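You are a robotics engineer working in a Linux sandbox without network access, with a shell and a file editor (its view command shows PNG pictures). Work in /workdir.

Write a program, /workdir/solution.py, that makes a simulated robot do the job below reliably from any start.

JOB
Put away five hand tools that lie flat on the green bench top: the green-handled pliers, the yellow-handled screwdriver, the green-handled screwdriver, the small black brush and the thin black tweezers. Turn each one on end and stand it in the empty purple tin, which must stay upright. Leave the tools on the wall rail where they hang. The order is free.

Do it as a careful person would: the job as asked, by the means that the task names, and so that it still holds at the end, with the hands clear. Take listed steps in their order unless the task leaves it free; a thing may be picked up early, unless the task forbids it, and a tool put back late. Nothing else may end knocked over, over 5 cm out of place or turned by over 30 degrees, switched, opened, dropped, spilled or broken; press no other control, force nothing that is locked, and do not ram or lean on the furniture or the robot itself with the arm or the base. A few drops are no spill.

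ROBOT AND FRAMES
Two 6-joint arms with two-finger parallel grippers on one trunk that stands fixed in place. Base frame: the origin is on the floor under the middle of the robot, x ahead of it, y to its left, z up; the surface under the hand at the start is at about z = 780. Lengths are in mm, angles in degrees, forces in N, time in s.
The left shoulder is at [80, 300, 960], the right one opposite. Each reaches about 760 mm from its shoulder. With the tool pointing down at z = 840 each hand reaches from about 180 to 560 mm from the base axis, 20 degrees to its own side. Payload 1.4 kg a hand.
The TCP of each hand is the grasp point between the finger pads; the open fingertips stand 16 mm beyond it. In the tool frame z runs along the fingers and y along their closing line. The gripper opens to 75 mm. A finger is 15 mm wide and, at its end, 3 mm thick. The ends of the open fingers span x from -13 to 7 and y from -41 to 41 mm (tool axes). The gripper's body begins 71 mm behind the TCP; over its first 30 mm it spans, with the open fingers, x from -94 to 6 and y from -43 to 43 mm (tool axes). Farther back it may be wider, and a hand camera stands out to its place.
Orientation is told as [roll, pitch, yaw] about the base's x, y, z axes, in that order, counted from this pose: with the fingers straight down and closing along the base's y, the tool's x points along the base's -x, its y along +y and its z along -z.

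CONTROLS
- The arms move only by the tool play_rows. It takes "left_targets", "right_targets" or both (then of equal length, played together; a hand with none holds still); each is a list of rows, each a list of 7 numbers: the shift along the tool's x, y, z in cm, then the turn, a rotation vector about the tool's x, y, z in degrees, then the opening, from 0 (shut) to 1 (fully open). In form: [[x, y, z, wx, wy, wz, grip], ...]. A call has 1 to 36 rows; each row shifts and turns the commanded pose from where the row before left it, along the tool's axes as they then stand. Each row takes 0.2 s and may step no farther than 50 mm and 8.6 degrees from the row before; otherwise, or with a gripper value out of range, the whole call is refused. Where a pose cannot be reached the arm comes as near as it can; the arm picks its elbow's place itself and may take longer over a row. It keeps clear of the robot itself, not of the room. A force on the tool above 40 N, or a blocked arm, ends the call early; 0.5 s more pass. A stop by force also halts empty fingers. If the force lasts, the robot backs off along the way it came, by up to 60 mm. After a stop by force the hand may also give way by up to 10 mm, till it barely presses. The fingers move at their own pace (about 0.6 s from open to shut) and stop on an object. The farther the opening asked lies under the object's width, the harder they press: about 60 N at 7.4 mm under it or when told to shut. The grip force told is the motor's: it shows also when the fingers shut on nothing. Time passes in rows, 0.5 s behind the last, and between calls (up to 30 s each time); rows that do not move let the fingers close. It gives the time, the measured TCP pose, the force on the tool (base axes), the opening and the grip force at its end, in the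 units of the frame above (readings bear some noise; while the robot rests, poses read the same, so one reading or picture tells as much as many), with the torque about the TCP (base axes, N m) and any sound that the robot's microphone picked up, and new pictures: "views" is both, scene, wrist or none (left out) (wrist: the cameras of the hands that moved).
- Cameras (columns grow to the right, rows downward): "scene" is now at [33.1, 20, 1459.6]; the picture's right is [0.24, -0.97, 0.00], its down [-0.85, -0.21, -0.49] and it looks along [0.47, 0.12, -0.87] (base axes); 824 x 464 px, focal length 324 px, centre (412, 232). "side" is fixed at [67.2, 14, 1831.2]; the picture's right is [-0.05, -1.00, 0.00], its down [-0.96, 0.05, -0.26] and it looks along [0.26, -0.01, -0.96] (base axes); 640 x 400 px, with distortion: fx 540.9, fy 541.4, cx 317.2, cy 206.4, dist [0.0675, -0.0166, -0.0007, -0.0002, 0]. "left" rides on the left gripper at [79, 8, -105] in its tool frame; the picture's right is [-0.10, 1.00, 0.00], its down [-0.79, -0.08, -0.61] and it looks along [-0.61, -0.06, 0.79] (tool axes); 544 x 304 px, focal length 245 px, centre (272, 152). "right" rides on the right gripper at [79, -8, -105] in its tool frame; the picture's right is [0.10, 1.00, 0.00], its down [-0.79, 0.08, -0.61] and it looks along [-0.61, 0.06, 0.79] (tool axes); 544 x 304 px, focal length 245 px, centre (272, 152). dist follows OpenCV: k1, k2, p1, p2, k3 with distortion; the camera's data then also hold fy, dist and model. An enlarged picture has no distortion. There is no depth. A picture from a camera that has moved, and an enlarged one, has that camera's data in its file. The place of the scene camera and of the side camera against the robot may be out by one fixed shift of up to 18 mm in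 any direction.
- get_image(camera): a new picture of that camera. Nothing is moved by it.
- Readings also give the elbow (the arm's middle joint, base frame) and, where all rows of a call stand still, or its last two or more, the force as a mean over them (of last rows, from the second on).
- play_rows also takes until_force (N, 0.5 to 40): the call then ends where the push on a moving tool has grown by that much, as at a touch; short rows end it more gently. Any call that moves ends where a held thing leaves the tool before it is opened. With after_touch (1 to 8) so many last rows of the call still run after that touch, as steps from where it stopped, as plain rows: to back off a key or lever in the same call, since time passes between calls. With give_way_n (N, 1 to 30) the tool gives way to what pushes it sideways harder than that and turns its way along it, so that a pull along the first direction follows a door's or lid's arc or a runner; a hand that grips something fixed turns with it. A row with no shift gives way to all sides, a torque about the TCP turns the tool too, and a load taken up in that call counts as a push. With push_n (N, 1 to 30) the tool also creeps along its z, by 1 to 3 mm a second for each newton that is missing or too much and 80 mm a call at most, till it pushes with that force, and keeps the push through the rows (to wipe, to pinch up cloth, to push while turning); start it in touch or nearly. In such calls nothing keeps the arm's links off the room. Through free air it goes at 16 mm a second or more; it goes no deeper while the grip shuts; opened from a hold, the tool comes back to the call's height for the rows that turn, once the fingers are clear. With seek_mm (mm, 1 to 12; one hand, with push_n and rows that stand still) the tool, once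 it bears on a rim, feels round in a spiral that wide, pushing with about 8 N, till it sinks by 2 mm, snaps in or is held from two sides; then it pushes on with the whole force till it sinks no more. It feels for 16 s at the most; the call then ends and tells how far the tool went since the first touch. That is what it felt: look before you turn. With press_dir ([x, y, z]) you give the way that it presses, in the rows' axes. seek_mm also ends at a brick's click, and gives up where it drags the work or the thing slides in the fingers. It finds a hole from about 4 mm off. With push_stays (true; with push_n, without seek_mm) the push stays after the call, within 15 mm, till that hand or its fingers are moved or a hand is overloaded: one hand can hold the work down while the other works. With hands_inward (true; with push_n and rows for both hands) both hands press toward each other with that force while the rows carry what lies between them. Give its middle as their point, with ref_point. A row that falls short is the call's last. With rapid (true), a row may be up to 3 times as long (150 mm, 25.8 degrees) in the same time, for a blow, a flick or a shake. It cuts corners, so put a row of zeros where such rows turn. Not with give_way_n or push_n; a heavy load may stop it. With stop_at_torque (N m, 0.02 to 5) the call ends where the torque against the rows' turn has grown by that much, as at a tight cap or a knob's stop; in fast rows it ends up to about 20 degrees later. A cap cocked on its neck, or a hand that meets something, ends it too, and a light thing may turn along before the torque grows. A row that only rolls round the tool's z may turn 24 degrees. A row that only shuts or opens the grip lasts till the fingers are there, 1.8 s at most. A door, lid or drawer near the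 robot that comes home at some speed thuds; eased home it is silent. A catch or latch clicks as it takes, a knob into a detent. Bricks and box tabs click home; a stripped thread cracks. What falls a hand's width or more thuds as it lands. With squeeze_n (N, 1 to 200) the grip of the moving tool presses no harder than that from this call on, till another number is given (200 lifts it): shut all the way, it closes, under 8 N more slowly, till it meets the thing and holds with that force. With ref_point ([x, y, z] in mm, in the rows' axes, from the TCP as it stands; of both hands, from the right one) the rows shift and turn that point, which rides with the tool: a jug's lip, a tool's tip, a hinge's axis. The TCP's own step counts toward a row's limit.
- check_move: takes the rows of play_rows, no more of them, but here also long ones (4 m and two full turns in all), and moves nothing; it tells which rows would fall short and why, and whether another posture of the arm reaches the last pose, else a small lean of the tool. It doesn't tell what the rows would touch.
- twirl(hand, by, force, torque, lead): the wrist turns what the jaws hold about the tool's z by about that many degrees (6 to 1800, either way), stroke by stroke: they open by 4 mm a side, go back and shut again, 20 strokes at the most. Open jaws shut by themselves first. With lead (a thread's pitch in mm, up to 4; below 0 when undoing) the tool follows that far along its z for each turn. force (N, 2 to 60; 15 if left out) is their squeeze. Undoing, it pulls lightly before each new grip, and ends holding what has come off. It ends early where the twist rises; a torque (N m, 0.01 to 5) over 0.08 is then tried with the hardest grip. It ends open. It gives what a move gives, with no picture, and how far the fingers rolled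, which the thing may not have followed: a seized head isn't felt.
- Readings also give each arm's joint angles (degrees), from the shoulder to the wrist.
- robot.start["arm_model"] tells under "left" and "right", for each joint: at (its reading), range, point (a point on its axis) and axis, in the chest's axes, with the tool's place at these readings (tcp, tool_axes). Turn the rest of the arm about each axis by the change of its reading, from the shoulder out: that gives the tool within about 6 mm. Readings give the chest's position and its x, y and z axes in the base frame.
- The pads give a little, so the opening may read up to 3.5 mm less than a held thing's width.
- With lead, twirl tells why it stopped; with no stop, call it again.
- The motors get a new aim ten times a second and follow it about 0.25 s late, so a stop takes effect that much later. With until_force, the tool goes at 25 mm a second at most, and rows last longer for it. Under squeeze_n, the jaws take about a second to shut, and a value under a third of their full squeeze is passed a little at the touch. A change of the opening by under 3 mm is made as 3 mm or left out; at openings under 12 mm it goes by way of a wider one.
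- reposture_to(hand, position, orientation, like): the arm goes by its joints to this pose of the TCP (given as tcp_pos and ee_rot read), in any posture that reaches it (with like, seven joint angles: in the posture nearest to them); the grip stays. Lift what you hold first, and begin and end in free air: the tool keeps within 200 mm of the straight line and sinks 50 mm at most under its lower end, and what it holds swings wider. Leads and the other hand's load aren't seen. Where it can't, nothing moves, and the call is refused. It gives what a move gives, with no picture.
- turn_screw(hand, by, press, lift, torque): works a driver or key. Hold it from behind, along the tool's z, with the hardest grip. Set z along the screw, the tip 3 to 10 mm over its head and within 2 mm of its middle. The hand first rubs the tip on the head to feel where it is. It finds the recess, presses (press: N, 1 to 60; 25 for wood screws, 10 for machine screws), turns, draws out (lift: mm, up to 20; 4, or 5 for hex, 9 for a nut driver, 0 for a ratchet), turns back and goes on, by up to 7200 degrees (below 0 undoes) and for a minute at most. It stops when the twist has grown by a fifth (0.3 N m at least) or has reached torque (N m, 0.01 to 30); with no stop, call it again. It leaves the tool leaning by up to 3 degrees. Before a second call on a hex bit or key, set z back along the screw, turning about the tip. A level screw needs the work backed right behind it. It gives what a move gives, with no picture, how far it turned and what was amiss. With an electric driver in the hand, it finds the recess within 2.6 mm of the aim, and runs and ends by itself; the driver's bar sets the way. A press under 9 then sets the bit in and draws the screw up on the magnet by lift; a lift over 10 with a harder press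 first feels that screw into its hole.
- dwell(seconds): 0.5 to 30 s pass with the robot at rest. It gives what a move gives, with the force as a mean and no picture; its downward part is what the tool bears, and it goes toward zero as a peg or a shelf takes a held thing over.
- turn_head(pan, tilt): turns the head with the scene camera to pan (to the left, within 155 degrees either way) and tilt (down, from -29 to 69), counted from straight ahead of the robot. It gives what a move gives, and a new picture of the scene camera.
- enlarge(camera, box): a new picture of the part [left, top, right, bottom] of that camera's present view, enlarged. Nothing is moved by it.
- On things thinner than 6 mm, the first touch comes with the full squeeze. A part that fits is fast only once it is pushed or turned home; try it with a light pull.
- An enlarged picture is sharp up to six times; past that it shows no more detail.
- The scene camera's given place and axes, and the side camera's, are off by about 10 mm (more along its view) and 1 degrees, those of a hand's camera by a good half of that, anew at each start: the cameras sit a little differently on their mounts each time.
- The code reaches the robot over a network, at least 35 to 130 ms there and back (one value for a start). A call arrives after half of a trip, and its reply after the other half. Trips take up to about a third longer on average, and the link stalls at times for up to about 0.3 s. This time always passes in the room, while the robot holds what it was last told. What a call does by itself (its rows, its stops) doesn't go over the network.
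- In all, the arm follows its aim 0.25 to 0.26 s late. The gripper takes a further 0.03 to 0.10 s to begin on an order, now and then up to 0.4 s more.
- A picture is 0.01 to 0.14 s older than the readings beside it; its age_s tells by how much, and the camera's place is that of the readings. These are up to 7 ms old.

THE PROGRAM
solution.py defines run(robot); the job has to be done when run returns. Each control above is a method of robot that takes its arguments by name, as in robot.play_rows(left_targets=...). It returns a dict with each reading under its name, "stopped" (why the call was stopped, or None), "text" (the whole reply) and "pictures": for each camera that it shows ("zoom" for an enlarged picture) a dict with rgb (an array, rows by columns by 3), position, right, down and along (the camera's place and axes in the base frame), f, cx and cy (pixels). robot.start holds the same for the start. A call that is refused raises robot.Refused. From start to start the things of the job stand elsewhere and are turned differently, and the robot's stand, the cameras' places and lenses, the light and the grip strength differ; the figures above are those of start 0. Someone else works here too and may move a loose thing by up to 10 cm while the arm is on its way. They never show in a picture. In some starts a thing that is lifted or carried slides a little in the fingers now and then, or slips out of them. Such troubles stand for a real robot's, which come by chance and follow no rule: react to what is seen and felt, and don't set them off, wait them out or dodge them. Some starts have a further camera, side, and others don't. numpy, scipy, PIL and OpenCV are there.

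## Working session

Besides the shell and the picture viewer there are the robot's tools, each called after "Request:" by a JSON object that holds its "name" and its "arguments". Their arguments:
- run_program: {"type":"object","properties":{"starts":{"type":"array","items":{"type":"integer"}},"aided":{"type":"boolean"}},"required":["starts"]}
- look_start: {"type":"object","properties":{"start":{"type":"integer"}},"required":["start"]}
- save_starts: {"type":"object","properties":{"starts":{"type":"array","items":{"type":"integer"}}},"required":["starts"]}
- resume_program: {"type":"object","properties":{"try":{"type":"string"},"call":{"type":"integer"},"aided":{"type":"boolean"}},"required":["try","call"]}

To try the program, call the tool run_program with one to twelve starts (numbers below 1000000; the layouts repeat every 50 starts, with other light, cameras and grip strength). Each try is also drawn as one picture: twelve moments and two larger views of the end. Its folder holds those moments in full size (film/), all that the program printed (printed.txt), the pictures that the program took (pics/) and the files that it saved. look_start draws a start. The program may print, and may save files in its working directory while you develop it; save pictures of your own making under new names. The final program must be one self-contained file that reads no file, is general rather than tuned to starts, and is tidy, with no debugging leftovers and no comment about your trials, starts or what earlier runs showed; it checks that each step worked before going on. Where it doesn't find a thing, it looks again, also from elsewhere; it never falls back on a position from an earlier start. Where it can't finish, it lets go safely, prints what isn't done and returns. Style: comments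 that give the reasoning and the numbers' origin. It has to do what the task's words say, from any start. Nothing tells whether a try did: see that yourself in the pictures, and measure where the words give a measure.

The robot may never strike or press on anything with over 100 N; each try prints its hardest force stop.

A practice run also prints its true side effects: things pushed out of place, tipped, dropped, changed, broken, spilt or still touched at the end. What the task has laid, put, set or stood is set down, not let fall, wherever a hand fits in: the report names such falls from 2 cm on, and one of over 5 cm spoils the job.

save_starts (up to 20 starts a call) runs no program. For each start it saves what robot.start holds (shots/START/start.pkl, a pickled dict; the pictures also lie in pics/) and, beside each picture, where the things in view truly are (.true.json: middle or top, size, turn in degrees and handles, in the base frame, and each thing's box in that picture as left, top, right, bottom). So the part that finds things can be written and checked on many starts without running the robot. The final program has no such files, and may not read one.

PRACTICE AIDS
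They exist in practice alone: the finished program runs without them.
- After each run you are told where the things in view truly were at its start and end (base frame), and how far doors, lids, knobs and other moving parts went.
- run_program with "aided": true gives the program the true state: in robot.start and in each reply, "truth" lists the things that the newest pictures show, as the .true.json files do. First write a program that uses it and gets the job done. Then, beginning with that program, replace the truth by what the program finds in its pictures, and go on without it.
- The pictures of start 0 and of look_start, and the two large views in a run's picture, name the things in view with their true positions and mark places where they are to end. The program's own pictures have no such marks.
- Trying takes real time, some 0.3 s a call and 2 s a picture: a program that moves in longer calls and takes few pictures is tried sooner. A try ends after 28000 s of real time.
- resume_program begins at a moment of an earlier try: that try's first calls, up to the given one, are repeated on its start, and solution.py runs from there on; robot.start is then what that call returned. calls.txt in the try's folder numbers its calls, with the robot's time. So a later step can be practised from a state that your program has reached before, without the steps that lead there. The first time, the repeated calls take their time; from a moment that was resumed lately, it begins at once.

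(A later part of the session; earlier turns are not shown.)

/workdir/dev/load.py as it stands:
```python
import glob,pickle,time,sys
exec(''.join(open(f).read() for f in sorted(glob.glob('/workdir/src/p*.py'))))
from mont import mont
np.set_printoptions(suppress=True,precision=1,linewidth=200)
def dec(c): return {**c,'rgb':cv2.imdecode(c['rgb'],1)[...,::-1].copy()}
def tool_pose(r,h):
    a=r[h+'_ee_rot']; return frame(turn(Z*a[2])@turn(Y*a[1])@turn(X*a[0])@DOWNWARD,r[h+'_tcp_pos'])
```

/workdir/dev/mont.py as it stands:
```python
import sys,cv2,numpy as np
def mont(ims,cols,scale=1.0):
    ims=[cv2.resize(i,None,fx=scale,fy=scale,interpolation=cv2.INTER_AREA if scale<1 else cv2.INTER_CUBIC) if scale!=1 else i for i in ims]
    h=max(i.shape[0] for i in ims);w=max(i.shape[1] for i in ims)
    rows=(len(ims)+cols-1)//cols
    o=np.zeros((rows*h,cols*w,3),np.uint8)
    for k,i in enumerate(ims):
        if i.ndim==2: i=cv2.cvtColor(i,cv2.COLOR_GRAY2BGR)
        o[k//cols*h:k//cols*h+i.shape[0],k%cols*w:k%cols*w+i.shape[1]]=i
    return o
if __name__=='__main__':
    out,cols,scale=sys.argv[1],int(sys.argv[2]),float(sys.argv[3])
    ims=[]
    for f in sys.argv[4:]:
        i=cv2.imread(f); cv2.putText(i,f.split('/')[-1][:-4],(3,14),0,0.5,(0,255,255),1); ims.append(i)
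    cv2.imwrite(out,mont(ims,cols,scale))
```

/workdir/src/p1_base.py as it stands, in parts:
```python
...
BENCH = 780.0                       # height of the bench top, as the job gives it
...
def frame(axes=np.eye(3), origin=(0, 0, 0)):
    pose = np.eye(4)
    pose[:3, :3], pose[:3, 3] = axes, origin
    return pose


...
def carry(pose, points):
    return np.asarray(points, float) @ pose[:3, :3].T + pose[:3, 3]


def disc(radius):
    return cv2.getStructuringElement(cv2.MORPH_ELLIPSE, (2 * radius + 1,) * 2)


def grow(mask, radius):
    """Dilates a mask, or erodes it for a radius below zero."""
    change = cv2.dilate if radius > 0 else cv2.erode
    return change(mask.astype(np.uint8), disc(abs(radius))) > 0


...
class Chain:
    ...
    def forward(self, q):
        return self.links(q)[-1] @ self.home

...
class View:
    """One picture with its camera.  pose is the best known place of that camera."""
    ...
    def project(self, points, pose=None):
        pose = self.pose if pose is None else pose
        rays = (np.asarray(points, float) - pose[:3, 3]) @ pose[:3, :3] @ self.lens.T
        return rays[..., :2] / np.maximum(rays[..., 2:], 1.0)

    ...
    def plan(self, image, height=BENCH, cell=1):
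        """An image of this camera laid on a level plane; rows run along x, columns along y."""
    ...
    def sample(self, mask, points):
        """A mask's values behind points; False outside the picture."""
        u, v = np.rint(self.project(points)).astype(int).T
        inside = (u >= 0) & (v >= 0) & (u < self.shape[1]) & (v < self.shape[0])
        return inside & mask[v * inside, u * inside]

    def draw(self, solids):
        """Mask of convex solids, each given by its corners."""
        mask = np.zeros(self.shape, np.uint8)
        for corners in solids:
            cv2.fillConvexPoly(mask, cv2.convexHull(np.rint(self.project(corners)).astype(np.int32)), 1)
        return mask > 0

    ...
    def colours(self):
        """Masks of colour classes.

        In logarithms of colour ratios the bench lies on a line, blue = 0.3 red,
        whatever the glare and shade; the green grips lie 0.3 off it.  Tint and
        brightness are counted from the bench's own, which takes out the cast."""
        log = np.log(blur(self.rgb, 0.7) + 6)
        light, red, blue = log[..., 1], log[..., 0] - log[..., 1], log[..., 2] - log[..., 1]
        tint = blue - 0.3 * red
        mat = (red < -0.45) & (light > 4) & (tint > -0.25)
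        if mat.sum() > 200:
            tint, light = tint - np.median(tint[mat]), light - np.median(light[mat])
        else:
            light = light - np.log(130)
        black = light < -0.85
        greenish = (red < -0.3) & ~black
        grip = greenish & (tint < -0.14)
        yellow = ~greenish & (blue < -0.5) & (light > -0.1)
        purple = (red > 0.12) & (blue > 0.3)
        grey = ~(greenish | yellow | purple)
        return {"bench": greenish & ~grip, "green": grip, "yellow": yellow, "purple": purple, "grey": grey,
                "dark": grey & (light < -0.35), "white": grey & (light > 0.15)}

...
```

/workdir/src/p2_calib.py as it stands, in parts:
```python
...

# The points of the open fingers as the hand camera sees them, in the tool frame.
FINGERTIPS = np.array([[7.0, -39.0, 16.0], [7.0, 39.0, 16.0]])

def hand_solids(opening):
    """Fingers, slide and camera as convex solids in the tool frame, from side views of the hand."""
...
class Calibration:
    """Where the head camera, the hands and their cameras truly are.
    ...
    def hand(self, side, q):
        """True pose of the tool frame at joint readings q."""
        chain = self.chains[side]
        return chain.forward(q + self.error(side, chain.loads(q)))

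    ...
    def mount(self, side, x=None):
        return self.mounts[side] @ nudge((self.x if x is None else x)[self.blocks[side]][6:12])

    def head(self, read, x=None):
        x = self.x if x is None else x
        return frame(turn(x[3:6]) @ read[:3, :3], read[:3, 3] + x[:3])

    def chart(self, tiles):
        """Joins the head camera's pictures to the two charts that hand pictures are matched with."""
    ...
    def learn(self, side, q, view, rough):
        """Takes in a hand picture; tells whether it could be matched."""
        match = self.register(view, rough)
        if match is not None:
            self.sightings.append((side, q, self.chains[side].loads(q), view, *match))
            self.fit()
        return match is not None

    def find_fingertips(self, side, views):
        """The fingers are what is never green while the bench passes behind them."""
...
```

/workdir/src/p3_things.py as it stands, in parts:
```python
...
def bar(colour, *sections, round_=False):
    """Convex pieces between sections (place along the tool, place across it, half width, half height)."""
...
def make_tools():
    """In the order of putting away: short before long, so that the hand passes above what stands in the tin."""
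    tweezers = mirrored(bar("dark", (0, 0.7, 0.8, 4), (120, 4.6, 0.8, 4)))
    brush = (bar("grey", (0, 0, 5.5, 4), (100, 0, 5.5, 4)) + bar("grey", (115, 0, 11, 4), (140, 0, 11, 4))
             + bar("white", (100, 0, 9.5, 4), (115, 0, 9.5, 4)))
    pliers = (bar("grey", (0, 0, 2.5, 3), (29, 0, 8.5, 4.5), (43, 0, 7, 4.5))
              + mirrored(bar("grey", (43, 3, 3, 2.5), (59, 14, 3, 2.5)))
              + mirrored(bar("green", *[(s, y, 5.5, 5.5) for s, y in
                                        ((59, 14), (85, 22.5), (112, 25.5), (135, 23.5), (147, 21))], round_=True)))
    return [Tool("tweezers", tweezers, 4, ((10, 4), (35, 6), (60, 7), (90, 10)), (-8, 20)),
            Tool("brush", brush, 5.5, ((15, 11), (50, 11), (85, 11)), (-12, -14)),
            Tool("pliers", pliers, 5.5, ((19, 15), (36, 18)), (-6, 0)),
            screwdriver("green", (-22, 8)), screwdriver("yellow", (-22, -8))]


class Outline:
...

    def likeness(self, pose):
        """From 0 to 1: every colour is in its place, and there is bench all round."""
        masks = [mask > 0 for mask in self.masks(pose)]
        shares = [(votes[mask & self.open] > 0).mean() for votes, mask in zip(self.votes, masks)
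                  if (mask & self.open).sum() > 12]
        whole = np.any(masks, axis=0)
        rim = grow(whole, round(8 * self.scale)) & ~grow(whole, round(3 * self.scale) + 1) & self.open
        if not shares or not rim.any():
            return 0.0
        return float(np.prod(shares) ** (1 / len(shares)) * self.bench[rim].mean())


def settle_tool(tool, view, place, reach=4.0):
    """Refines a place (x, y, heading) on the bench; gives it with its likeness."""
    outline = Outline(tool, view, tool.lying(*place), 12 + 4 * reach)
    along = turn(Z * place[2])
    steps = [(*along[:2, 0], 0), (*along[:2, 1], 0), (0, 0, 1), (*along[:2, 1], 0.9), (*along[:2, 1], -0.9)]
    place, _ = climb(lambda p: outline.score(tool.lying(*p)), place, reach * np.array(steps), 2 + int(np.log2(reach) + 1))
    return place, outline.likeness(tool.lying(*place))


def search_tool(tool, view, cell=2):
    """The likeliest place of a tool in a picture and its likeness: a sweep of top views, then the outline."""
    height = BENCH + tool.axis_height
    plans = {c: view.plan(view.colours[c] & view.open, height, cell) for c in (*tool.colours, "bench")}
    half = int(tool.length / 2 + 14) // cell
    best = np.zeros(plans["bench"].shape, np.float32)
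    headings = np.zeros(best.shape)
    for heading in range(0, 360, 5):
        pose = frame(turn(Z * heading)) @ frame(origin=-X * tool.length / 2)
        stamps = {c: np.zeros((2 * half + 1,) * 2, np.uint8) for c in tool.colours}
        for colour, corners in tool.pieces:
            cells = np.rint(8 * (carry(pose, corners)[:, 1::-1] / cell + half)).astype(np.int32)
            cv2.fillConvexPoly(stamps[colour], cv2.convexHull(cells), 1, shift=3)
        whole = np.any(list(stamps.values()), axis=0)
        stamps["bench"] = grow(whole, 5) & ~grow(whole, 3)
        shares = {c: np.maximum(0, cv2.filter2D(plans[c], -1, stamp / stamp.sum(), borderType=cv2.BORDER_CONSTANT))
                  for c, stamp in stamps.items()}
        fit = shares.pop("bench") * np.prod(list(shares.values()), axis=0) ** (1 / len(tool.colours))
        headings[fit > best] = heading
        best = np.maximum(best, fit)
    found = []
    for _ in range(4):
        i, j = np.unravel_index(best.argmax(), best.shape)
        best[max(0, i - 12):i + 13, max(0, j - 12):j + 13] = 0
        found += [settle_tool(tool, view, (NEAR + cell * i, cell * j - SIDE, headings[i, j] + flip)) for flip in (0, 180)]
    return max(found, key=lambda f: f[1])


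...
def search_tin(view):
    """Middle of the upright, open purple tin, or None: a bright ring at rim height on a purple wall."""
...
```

View /workdir/v/a.png

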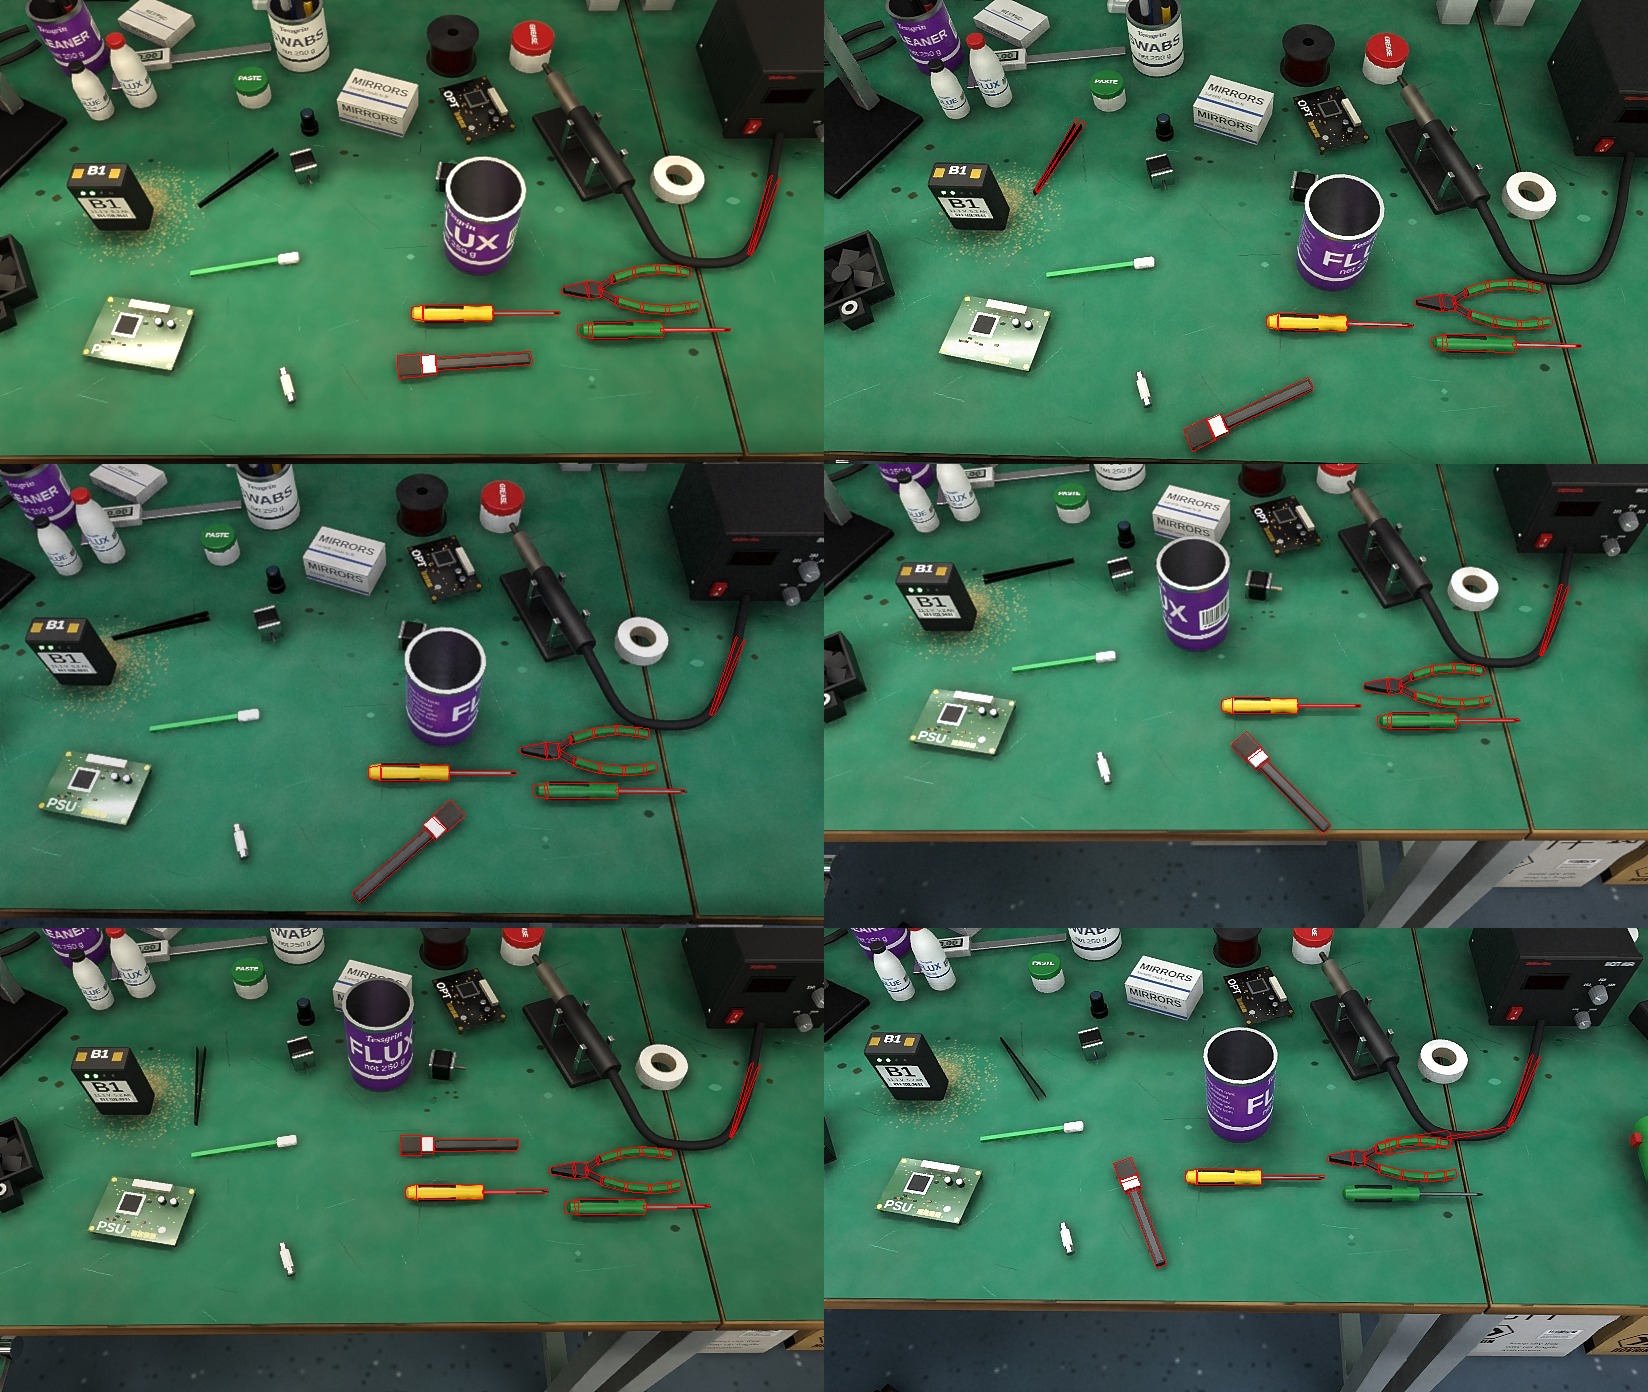

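```bash
cd /workdir; python3 - <<'E'
s=open('src/p2_calib.py').read()
s=s.replace("FINGERTIPS = np.array([[7.0, -39.0, 16.0], [7.0, 39.0, 16.0]])","FINGERTIPS = np.array([[4.3, -39.0, 14.0], [4.3, 39.0, 14.0]])")
s=s.replace("# The points of the open fingers as the hand camera sees them, in the tool frame.","# Where the hand camera's sight grazes the rounded tips of the open fingers, in the tool frame.")
open('src/p2_calib.py','w').write(s)
s=open('src/p3_things.py').read()
a=s.index("    def likeness(self, pose):"); b=s.index("def settle_tool")
s=s[:a]+'''    def likeness(self, pose):
        """From 0 to 1: every colour is in its place, with bench along the sides and beyond both ends."""
        masks = [mask > 0 for mask in self.masks(pose)]
        shares = [(votes[mask & self.open] > 0).mean() for votes, mask in zip(self.votes, masks)
                  if (mask & self.open).sum() > 12]
        whole = np.any(masks, axis=0)
        rim = grow(whole, round(4 * self.scale) + 2) & ~grow(whole, round(self.scale) + 1) & self.open
        if not shares or not rim.any():
            return 0.0
        likeness = np.prod(shares) ** (1 / len(shares)) * self.bench[rim].mean()
        for end, way in ((0, -1), (self.tool.length, 1)):       # a hose or a seam runs on
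            beyond = carry(pose, [(end + way * s, y, 0) for s in range(6, 18, 2) for y in (-2, 0, 2)])
            shown = self.view.sample(self.view.open, beyond)
            likeness *= 1 - 0.25 * (shown & ~self.view.sample(self.view.colours["bench"], beyond)).mean()
        return float(likeness)


'''+s[b:]
s=s.replace("    for _ in range(4):\n        i, j = np.unravel","    for _ in range(6):\n        i, j = np.unravel")
s=s.replace("""        stamps["bench"] = grow(whole, 5) & ~grow(whole, 3)
""","""        stamps["bench"] = grow(whole, 4) & ~grow(whole, 2)
""")
open('src/p3_things.py','w').write(s)
s=open('src/p3_things.py').read().replace("    return max(found, key=lambda f: f[1])","    DBG[:]=sorted(found,key=lambda f:-f[1])\n    return max(found, key=lambda f: f[1])")
open('src/p3_things.py','w').write(s)
E
cd dev; sed -i 's/^exec(/DBG=[]\nexec(/' load.py
cat > t2.py <<'E'
from load import *
for s in map(int,sys.argv[1:]):
    log=pickle.load(open(f'../runs/005_start{s}/log.pkl','rb')); st=log[0][2]
    C=Calibration(st); Zs=[View(dec(r['pictures']['zoom'])) for n,kw,r in log if n=='enlarge']
    C.chart(Zs[:4]); print('== start',s); ALL=[]
    for h in('left','right'):
        V=[];t=time.time();ok=[];K=C.chains[h]
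        for n,kw,r in [l for l in log if l[0]=='play_rows' and h in l[2]['pictures']][:6]:
            v=View(dec(r['pictures'][h])); q=np.array(r[h+'_joint angles'])[K.real]
            C.mounts.setdefault(h,np.linalg.inv(C.chains[h].forward(q))@v.read)
            v.pose=C.mount(h); v.open=~grow(v.draw(hand_solids(75)[:-2]),22); v.pose=C.hand(h,q)@C.mount(h)
            ok.append(int(C.learn(h,q,v,True))); V.append(v); ALL.append((h,q,v))
        x0=C.x.copy(); C.find_fingertips(h,V)
        print(h,ok,'%.1fs'%(time.time()-t),'tips-before',C.tips[h][1].ravel()-V[0].project(FINGERTIPS,C.mount(h,x0)).ravel(),'mount',C.x[C.blocks[h]][6:12])
    print('head',C.x[:6])
    truth={}
    for n,kw,r in log[:9]:
        for th in r.get('truth',[]): truth[(th['name'],tuple(th['centre']))]=th
    ov=Zs[4]; ov.pose=C.head(ov.read)
    for h,q,v in ALL: v.pose=C.hand(h,q)@C.mount(h)
    for z in Zs: z.pose=C.head(z.read)
    pickle.dump((C,Zs,ALL,truth,{k:v for k,v in st.items() if k!='pictures'}),open(f'/tmp/cal{s}.pkl','wb'))
E
cat > t4.py <<'E'
from load import *
for s in map(int,sys.argv[1:]):
    C,Zs,ALL,truth,st=pickle.load(open(f'/tmp/cal{s}.pkl','rb')); ov=Zs[4]
    c=search_tin(ov); tt=[th['centre'][:2] for th in truth.values() if th['name']=='tool tin'][0]; print('tin',c,c-tt)
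    for T in make_tools():
        t=time.time(); p,l=search_tool(T,ov); d=min((p[:2]-th['centre'][:2] for th in truth.values() if T.name.split()[-1] in th['name'] and 'size' in th),key=np.linalg.norm)
        other=[f for f in DBG if np.hypot(*(f[0]-p)[:2])>30][:1]; flip=[f for f in DBG if np.hypot(*(f[0]-p)[:2])<30 and abs((f[0][2]-p[2]+180)%360-180)>90][:1]
        print(' ',T.name[:8],p,'%.2f'%l,d,'%.1fs'%(time.time()-t),'other',[(o[0][:2].round().tolist(),round(o[1],2)) for o in other],'flip',[round(o[1],2) for o in flip])
E
(timeout 550 python3 t2.py 0 4 5 > /tmp/a.txt; timeout 200 python3 t4.py 0 4 5 >> /tmp/a.txt) & (timeout 550 python3 t2.py 7 8 15 > /tmp/b.txt; timeout 200 python3 t4.py 7 8 15 >> /tmp/b.txt); wait; cat /tmp/a.txt /tmp/b.txt
```

```text
== start 0
left [1, 1, 1, 1, 1, 1] 3.4s tips-before [ 1.7 -0.7  0.8  1.5] mount [-1.6  5.5  1.3  0.5  0.2 -0.2]
right [1, 1, 1, 1, 1, 1] 3.6s tips-before [ 0.7 -2.4  0.9  0.2] mount [-2.   2.1 -1.7 -1.   0.1 -0.2]
head [-10.    6.2 -14.1   0.2  -0.1  -1. ]
== start 4
left [1, 0, 0, 1, 1, 1] 3.3s tips-before [-3.4  0.2  0.3 -0.3] mount [ 2.6  4.3 -7.5  0.2 -0.3 -0.4]
right [1, 1, 1, 1, 0, 1] 3.5s tips-before [ 1.   1.7 -3.3  0.2] mount [ 12.   -1.1 -12.8  -0.1   0.6   0.6]
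head [-13.3  -6.7   1.4  -0.8   0.1   2.1]
== start 5
left [1, 1, 1, 1, 1, 1] 3.3s tips-before [-1.5  0.6 -1.4 -1. ] mount [ 5.2  2.6 -1.5 -0.4 -0.4 -0.1]
right [1, 1, 1, 1, 1, 1] 3.7s tips-before [-2.1  0.7 -2.6 -1.7] mount [ 1.1 -1.6 -8.6 -0.2 -0.2 -0.7]
head [  2.7   1.  -13.6   0.1   0.1   0.9]
tin [427.1 -73. ] [-13.9  -3. ]
  tweezers [526.2 215.3 315. ] 0.76 [-10.8  -5.7] 1.1s other [([450.0, -410.0], 0.63)] flip [0.67]
  brush [282.5 -50.1  93. ] 0.84 [-12.5  -2.1] 1.7s other [([685.0, 69.0], 0.39)] flip [0.0]
  pliers [ 363.8 -236.5  269.5] 0.69 [-28.2   0.5] 1.7s other [([406.0, -302.0], 0.34)] flip [0.23]
  green-ha [ 313.8 -253.   268.8] 0.82 [-16.2   1. ] 1.9s other [([390.0, -298.0], 0.59)] flip []
  yellow-h [337.2 -75.2 268.9] 0.81 [-12.8  -1.2] 2.0s other [([313.0, -34.0], 0.25)] flip []
tin [ 415.6 -111.1] [-17.4   6.9]
  tweezers [549.1 232.8 343. ] 0.79 [-23.9  10.8] 1.0s other [([458.0, -450.0], 0.64)] flip [0.65]
  brush [231.1 -23.3 116.5] 0.83 [-19.9   3.7] 1.8s other [([348.0, 292.0], 0.41)] flip [0.0]
  pliers [ 364.5 -279.   271.5] 0.68 [-27.5   8. ] 1.7s other [([408.0, -336.0], 0.35)] flip [0.26]
  green-ha [ 315.2 -297.2  271. ] 0.72 [-14.8   6.8] 1.8s other [([391.0, -341.0], 0.59)] flip []
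  yellow-h [ 331.8 -117.7  270.9] 0.75 [-18.2   6.3] 1.8s other [([397.0, -126.0], 0.08)] flip []
tin [429.6 -24.5] [ 4.6 -0.5]
  tweezers [ 472.  -356.8  149.5] 0.62 [ -76.  -682.8] 1.1s other [([503.0, -373.0], 0.53)] flip [0.61]
  brush [266.2  10.2 313.7] 0.84 [ 4.2 -1.8] 1.8s other [([314.0, 374.0], 0.4)] flip [0.0]
  pliers [ 385.2 -186.   270.5] 0.70 [-6.8  1. ] 1.8s other [([428.0, -250.0], 0.35)] flip [0.25]
  green-ha [ 335.  -204.5  271. ] 0.83 [ 5.  -0.5] 1.9s other [([412.0, -252.0], 0.6)] flip [0.14]
  yellow-h [353.8 -25.2 270.3] 0.87 [ 3.8 -1.2] 1.9s other [([354.0, 39.0], 0.16)] flip []
== start 7
left [1, 1, 1, 1, 1, 1] 3.4s tips-before [ 1.6  0.6 -0.4 -0.2] mount [-1.3 -1.2  0.6  0.2  0.3 -1.1]
right [1, 1, 0, 1, 1, 1] 3.8s tips-before [-1.8  0.8 -0.9 -0.6] mount [-7.  -0.7 -2.6  0.4  1.  -0.5]
head [ -2.7  -3.2 -17.5  -0.6  -0.3   0.2]
== start 8
left [1, 1, 1, 1, 1, 1] 3.5s tips-before [ 0.7  1.2  0.4 -0.9] mount [-1.9  2.  -1.6  0.9 -0.2 -0.2]
right [1, 1, 0, 1, 1, 1] 3.4s tips-before [-2.4 -0.3 -1.2  0.2] mount [-3.   1.5  8.9 -0.3 -0.1  0.3]
head [ -5.9   3.7 -12.2  -0.1   0.5  -0.2]
== start 15
left [1, 1, 0, 1, 0, 1] 3.0s tips-before [ 2.   2.8 -0.2  3. ] mount [-0.7  0.8  2.7 -0.2 -0.6  0.1]
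right [0, 1, 0, 1, 1, 1] 3.3s tips-before [-3.2  1.1 -2.5 -1.4] mount [ 4.3 -0.2 -4.2 -0.1 -0.3  0.4]
head [ 13.5  -2.6 -12.5  -0.2  -0.2   2. ]
tin [559.8  41.6] [-13.2   2.6]
  tweezers [647.6 270.5 105.8] 0.84 [-21.4   4.5] 1.0s other [([580.0, -415.0], 0.56)] flip [0.77]
  brush [396.2 326.8 266.4] 0.53 [ 42.2 384.8] 1.6s other [([341.0, -58.0], 0.51)] flip []
  pliers [ 468.8 -232.5  271.1] 0.65 [-23.2   4.5] 1.8s other [([512.0, -296.0], 0.36)] flip []
  green-ha [ 419.  -250.2  271. ] 0.71 [-11.    3.8] 1.8s other [([495.0, -298.0], 0.59)] flip [0.21]
  yellow-h [438.  -71.  271.2] 0.70 [-12.   3.] 1.8s other [([384.0, -32.0], 0.29)] flip []
tin [582.1  41. ] [-5.9  3. ]
  tweezers [554.5 270.4   7. ] 0.64 [-3.5  6.4] 1.0s other [([519.0, -405.0], 0.63)] flip [0.49]
  brush [459.5 -53.5  90.1] 0.79 [-5.5  3.5] 1.6s other [([358.0, 284.0], 0.41)] flip [0.0]
  pliers [ 426. -230.  270.] 0.68 [-16.   7.] 1.7s other [([468.0, -292.0], 0.35)] flip [0.23]
  green-ha [ 376.  -249.8  270.5] 0.80 [-4.   4.2] 1.8s other [([452.0, -294.0], 0.54)] flip []
  yellow-h [395.5 -70.4 270.2] 0.79 [-4.5  3.6] 1.8s other [([437.0, -18.0], 0.24)] flip []
tin [536.2   8.4] [-7.8 13.4]
  tweezers [ 571.5 -339.6  331.2] 0.64 [ -44.5 -622.6] 1.0s other [([603.0, -355.0], 0.45)] flip [0.62]
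  brush [397.5 114.7  24.8] 0.74 [-8.5  8.7] 1.9s other [([393.0, 385.0], 0.61)] flip [0.0]
  pliers [ 477.8 -172.2  272.2] 0.66 [-14.2  14.8] 1.9s other [([522.0, -228.0], 0.35)] flip []
  green-ha [ 429.  -189.5  272. ] 0.60 [-1.  14.5] 2.0s other [([505.0, -234.0], 0.58)] flip []
  yellow-h [444.5 -12.5 271.8] 0.72 [-5.5 11.5] 2.0s other [([441.0, 59.0], 0.29)] flip []
```

```bash
cd /workdir/dev; cat > t5.py <<'E'
from load import *
ims=[]
def classes(v):
    c=v.colours; im=np.zeros((*v.shape,3),np.uint8)
    for k,col in (('bench',(120,150,120)),('green',(0,255,0)),('yellow',(0,255,255)),('purple',(255,0,160)),('grey',(160,100,100)),('dark',(0,0,0)),('white',(255,255,255))): im[c[k]]=col
    return im
if __name__=='__main__':
  for s,P in ((5,(548,326)),(15,(616,283)),(8,(558,264)),(5,(480,-360)),(15,(440,-190)),(7,(345,-58))):
    C,Zs,ALL,truth,st=pickle.load(open(f'/tmp/cal{s}.pkl','rb')); ov=Zs[4]
    u,v=ov.project((*P,785)).astype(int); 
    M=np.float32([[3,0,-3*u+240],[0,3,-3*v+180]])
    ims+=[cv2.warpAffine(i,M,(480,360),flags=cv2.INTER_NEAREST) for i in (ov.rgb[...,::-1].copy(),classes(ov))]
  cv2.imwrite('../v/a.png',mont(ims,4))
E
python3 t5.py
```

```text
(no output)
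```

View /workdir/v/a.png

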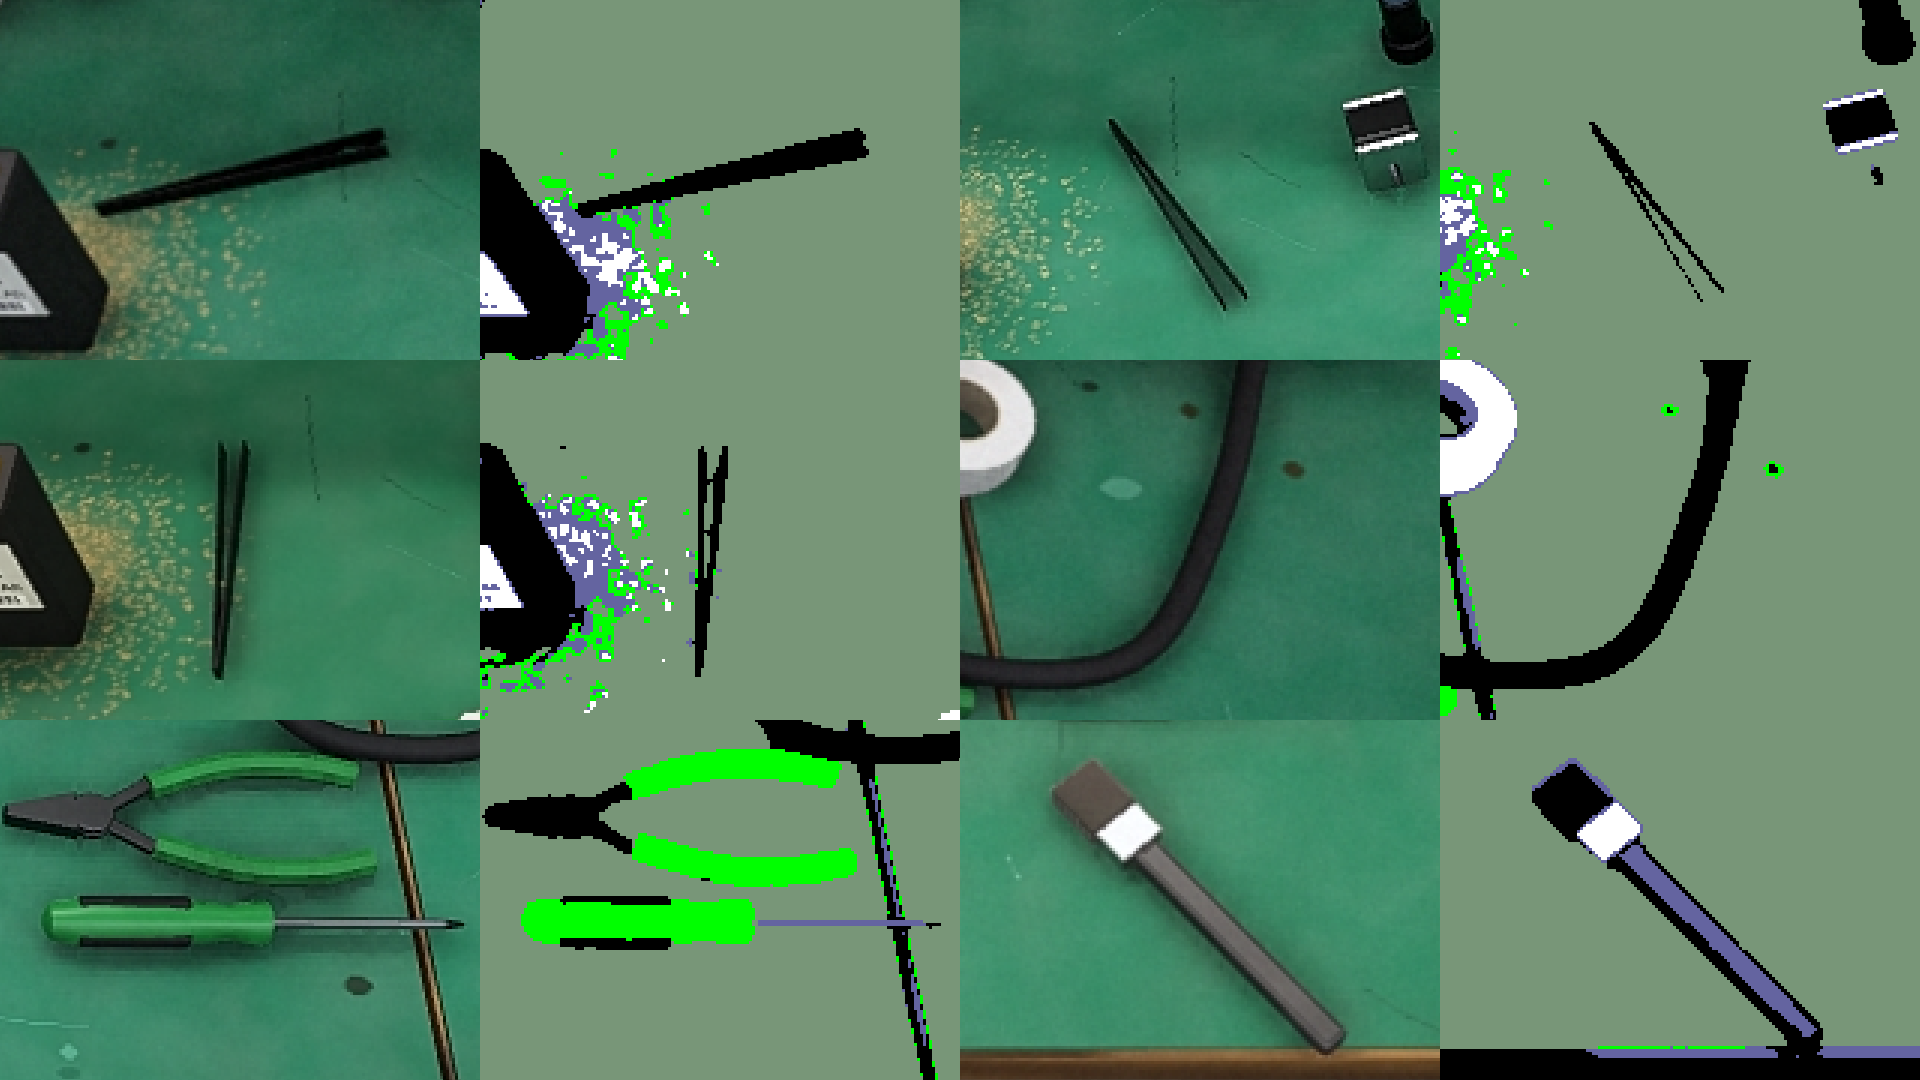

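```bash
cd /workdir; python3 - <<'E'
s=open('src/p1_base.py').read()
s=s.replace("""        black = light < -0.85
""","""        # The tweezers' leaves are thinner than the blur, so narrow dark valleys count as black too.
        black = (light < -0.85) | (cv2.morphologyEx(light, cv2.MORPH_BLACKHAT, disc(2)) > 0.4)
""")
open('src/p1_base.py','w').write(s)
s=open('src/p3_things.py').read()
a=s.index("    def likeness(self, pose):"); b=s.index("def settle_tool")
s=s[:a]+'''    def likeness(self, pose):
        """From 0 to 1: every colour fills its place and stops at its edge."""
        masks = self.masks(pose)
        outside = ~grow(np.any(masks, axis=0), round(self.scale) + 1) & self.open
        shares = []
        for votes, mask in zip(self.votes, masks):
            body, rim = (mask > 0) & self.open, grow(mask, round(3 * self.scale) + 2) & outside
            if body.sum() > 12 and rim.any():
                shares.append(grow(votes > 0, 1)[body].mean() * (1 - votes[rim].mean()) / 2)
        return float(np.prod(shares) ** (1 / len(shares))) if shares else 0.0


'''+s[b:]
s=s.replace("""    half = int(tool.length / 2 + 14) // cell
""","""    if tool.colours == ["dark"]:        # with no colour of its own, it is told from hose and seam by ending
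        dark = plans["dark"] > 0.2
        _, labels, boxes, _ = cv2.connectedComponentsWithStats((dark & ~grow(grow(dark, -6), 8)).astype(np.uint8))
        plans["dark"] *= (np.hypot(*boxes[:, 2:4].T) * cell < 1.4 * tool.length)[labels]
    half = int(tool.length / 2 + 14) // cell
""")
s=s.replace("    for _ in range(6):\n        i, j = np.unravel","    for _ in range(4):\n        i, j = np.unravel")
open('src/p3_things.py','w').write(s)
E
cd dev; sed -i 's/ov=Zs\[4\]$/ov=Zs[4]; ov.__dict__.pop("colours",0)/' t4.py
(timeout 200 python3 t4.py 0 4 5 > /tmp/a.txt) & (timeout 200 python3 t4.py 7 8 15 > /tmp/b.txt); wait; cat /tmp/a.txt /tmp/b.txt
```

```text
tin [427.1 -73. ] [-13.9  -3. ]
  tweezers [528.9 214.1 314.1] 0.94 [-8.1 -6.9] 1.0s other [([573.0, 169.0], 0.55)] flip [0.78]
  brush [282.5 -50.1  93. ] 0.93 [-12.5  -2.1] 1.7s other [([552.0, -316.0], 0.44)] flip [0.0]
  pliers [ 363.8 -236.5  269.5] 0.93 [-28.2   0.5] 1.8s other [([377.0, -299.0], 0.48)] flip [0.32]
  green-ha [ 313.8 -253.   268.8] 0.90 [-16.2   1. ] 1.9s other [([348.0, -230.0], 0.61)] flip []
  yellow-h [337.2 -75.2 268.9] 0.93 [-12.8  -1.2] 1.9s other [([339.0, -3.0], 0.0)] flip []
tin [ 415.6 -111.1] [-17.4   6.9]
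  tweezers [549.9 233.  343. ] 0.95 [-23.1  11. ] 1.0s other [([260.0, -363.0], 0.58)] flip [0.76]
  brush [231.1 -23.3 116.5] 0.93 [-19.9   3.7] 1.7s other [([348.0, 292.0], 0.5)] flip [0.0]
  pliers [ 364.5 -279.   271.5] 0.93 [-27.5   8. ] 1.7s other [([380.0, -342.0], 0.48)] flip [0.32]
  green-ha [ 315.2 -297.2  271. ] 0.89 [-14.8   6.8] 2.0s other [([348.0, -274.0], 0.61)] flip []
  yellow-h [ 332.2 -117.5  270.8] 0.93 [-17.8   6.5] 1.9s other [([330.0, -45.0], 0.0)] flip []
tin [429.6 -24.5] [ 4.6 -0.5]
  tweezers [550.7 327.2 289.4] 0.97 [2.7 1.2] 1.2s other [([537.0, 361.0], 0.52)] flip [0.94]
  brush [266.2  10.2 313.7] 0.93 [ 4.2 -1.8] 1.7s other [([326.0, 357.0], 0.45)] flip [0.0]
  pliers [ 385.2 -186.   270.5] 0.93 [-6.8  1. ] 2.0s other [([400.0, -251.0], 0.5)] flip [0.35]
  green-ha [ 335.  -204.5  271. ] 0.91 [ 5.  -0.5] 1.8s other [([412.0, -252.0], 0.61)] flip []
  yellow-h [354.  -24.  270.2] 0.94 [4. 0.] 1.8s other [([354.0, 39.0], 0.3)] flip []
tin [559.8  41.6] [-13.2   2.6]
  tweezers [647.6 270.5 105.8] 0.98 [-21.4   4.5] 1.1s other [([745.0, -315.0], 0.66)] flip [0.91]
  brush [341.  -57.9  41. ] 0.78 [-13.    0.1] 1.7s other [([438.0, 276.0], 0.55)] flip []
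  pliers [ 468.8 -232.5  271.1] 0.92 [-23.2   4.5] 1.7s other [([484.0, -298.0], 0.49)] flip []
  green-ha [ 419.  -250.2  271. ] 0.89 [-11.    3.8] 1.9s other [([453.0, -226.0], 0.6)] flip [0.35]
  yellow-h [438.5 -71.2 270.2] 0.93 [-11.5   2.8] 1.9s other [([397.0, -24.0], 0.31)] flip []
tin [582.1  41. ] [-5.9  3. ]
  tweezers [460.2 -62.   90. ] 0.92 [ -97.8 -326. ] 1.0s other [([552.0, 270.0], 0.91)] flip [0.91]
  brush [459.5 -53.5  90.1] 0.89 [-5.5  3.5] 1.7s other [([358.0, 284.0], 0.32)] flip [0.0]
  pliers [ 425.3 -229.7  271.7] 0.95 [-16.7   7.3] 1.9s other [([441.0, -296.0], 0.49)] flip [0.34]
  green-ha [ 376.  -248.8  270.5] 0.89 [-4.   5.2] 2.0s other [([410.0, -225.0], 0.61)] flip []
  yellow-h [395.5 -70.2 270.2] 0.94 [-4.5  3.8] 1.9s other [([396.0, 1.0], 0.0)] flip []
tin [536.2   8.4] [-7.8 13.4]
  tweezers [599.4 292.5 217.8] 0.93 [-16.6   9.5] 1.1s other [([730.0, -245.0], 0.65)] flip [0.55]
  brush [397.5 114.7  24.8] 0.87 [-8.5  8.7] 1.7s other [([393.0, 385.0], 0.79)] flip [0.0]
  pliers [ 477.8 -172.2  272.2] 0.91 [-14.2  14.8] 1.7s other [([493.0, -235.0], 0.49)] flip []
  green-ha [ 429.  -189.5  272. ] 0.87 [-1.  14.5] 1.8s other [([462.0, -165.0], 0.62)] flip []
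  yellow-h [444.5 -12.5 271.8] 0.92 [-5.5 11.5] 1.8s other [([441.0, 59.0], 0.38)] flip []
```

```bash
cd /workdir; python3 - <<'E'
s=open('src/p1_base.py').read()
s=s.replace("""                "dark": grey & (light < -0.35), "white": grey & (light > 0.15)}""","""                "dark": grey & (light < -0.35), "dull": grey & (light < 0), "white": grey & (light > 0.15)}""")
open('src/p1_base.py','w').write(s)
s=open('src/p3_things.py').read()
s=s.replace("""(bar("grey", (0, 0, 5.5, 4), (100, 0, 5.5, 4)) + bar("grey", (115,""","""(bar("dull", (0, 0, 5.5, 4), (100, 0, 5.5, 4)) + bar("dull", (115,""")
open('src/p3_things.py','w').write(s)
E
cd dev; cat > t6.py <<'E'
from load import *
ims=[]
CELL=4;LEV=np.arange(2,132,4)
for s in map(int,sys.argv[1:]):
    C,Zs,ALL,truth,st=pickle.load(open(f'/tmp/cal{s}.pkl','rb')); t=time.time()
    occ=np.ones((len(LEV),160,240),bool)
    for v in Zs[:4]+[a[2] for a in ALL]:
        v.__dict__.pop('colours',0); v.__dict__.pop('bare',0)
        b=grow(v.bare&v.open,-1).astype(np.float32)
        for k,h in enumerate(LEV): occ[k]&=v.plan(b,BENCH+h,CELL)<0.9
    print(time.time()-t)
    top=(occ*LEV[:,None,None]).max(0); sup=(np.cumprod(occ,0)*LEV[:,None,None]).max(0)
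    for H in(top,sup):
        im=cv2.applyColorMap((H*1.9).astype(np.uint8),cv2.COLORMAP_JET); im=cv2.resize(im,None,fx=3,fy=3,interpolation=cv2.INTER_NEAREST)[::-1,::-1].copy(); ims.append(im)
    ims.append(cv2.resize(np.max([z.plan(z.rgb) for z in Zs[:4]],0).astype(np.uint8),(720,480))[::-1,::-1,::-1].copy())
cv2.imwrite('../v/a.png',mont(ims,3))
E
python3 t6.py 0 5 7
```

```text
0.25963783264160156
0.2509880065917969
0.24555063247680664
```

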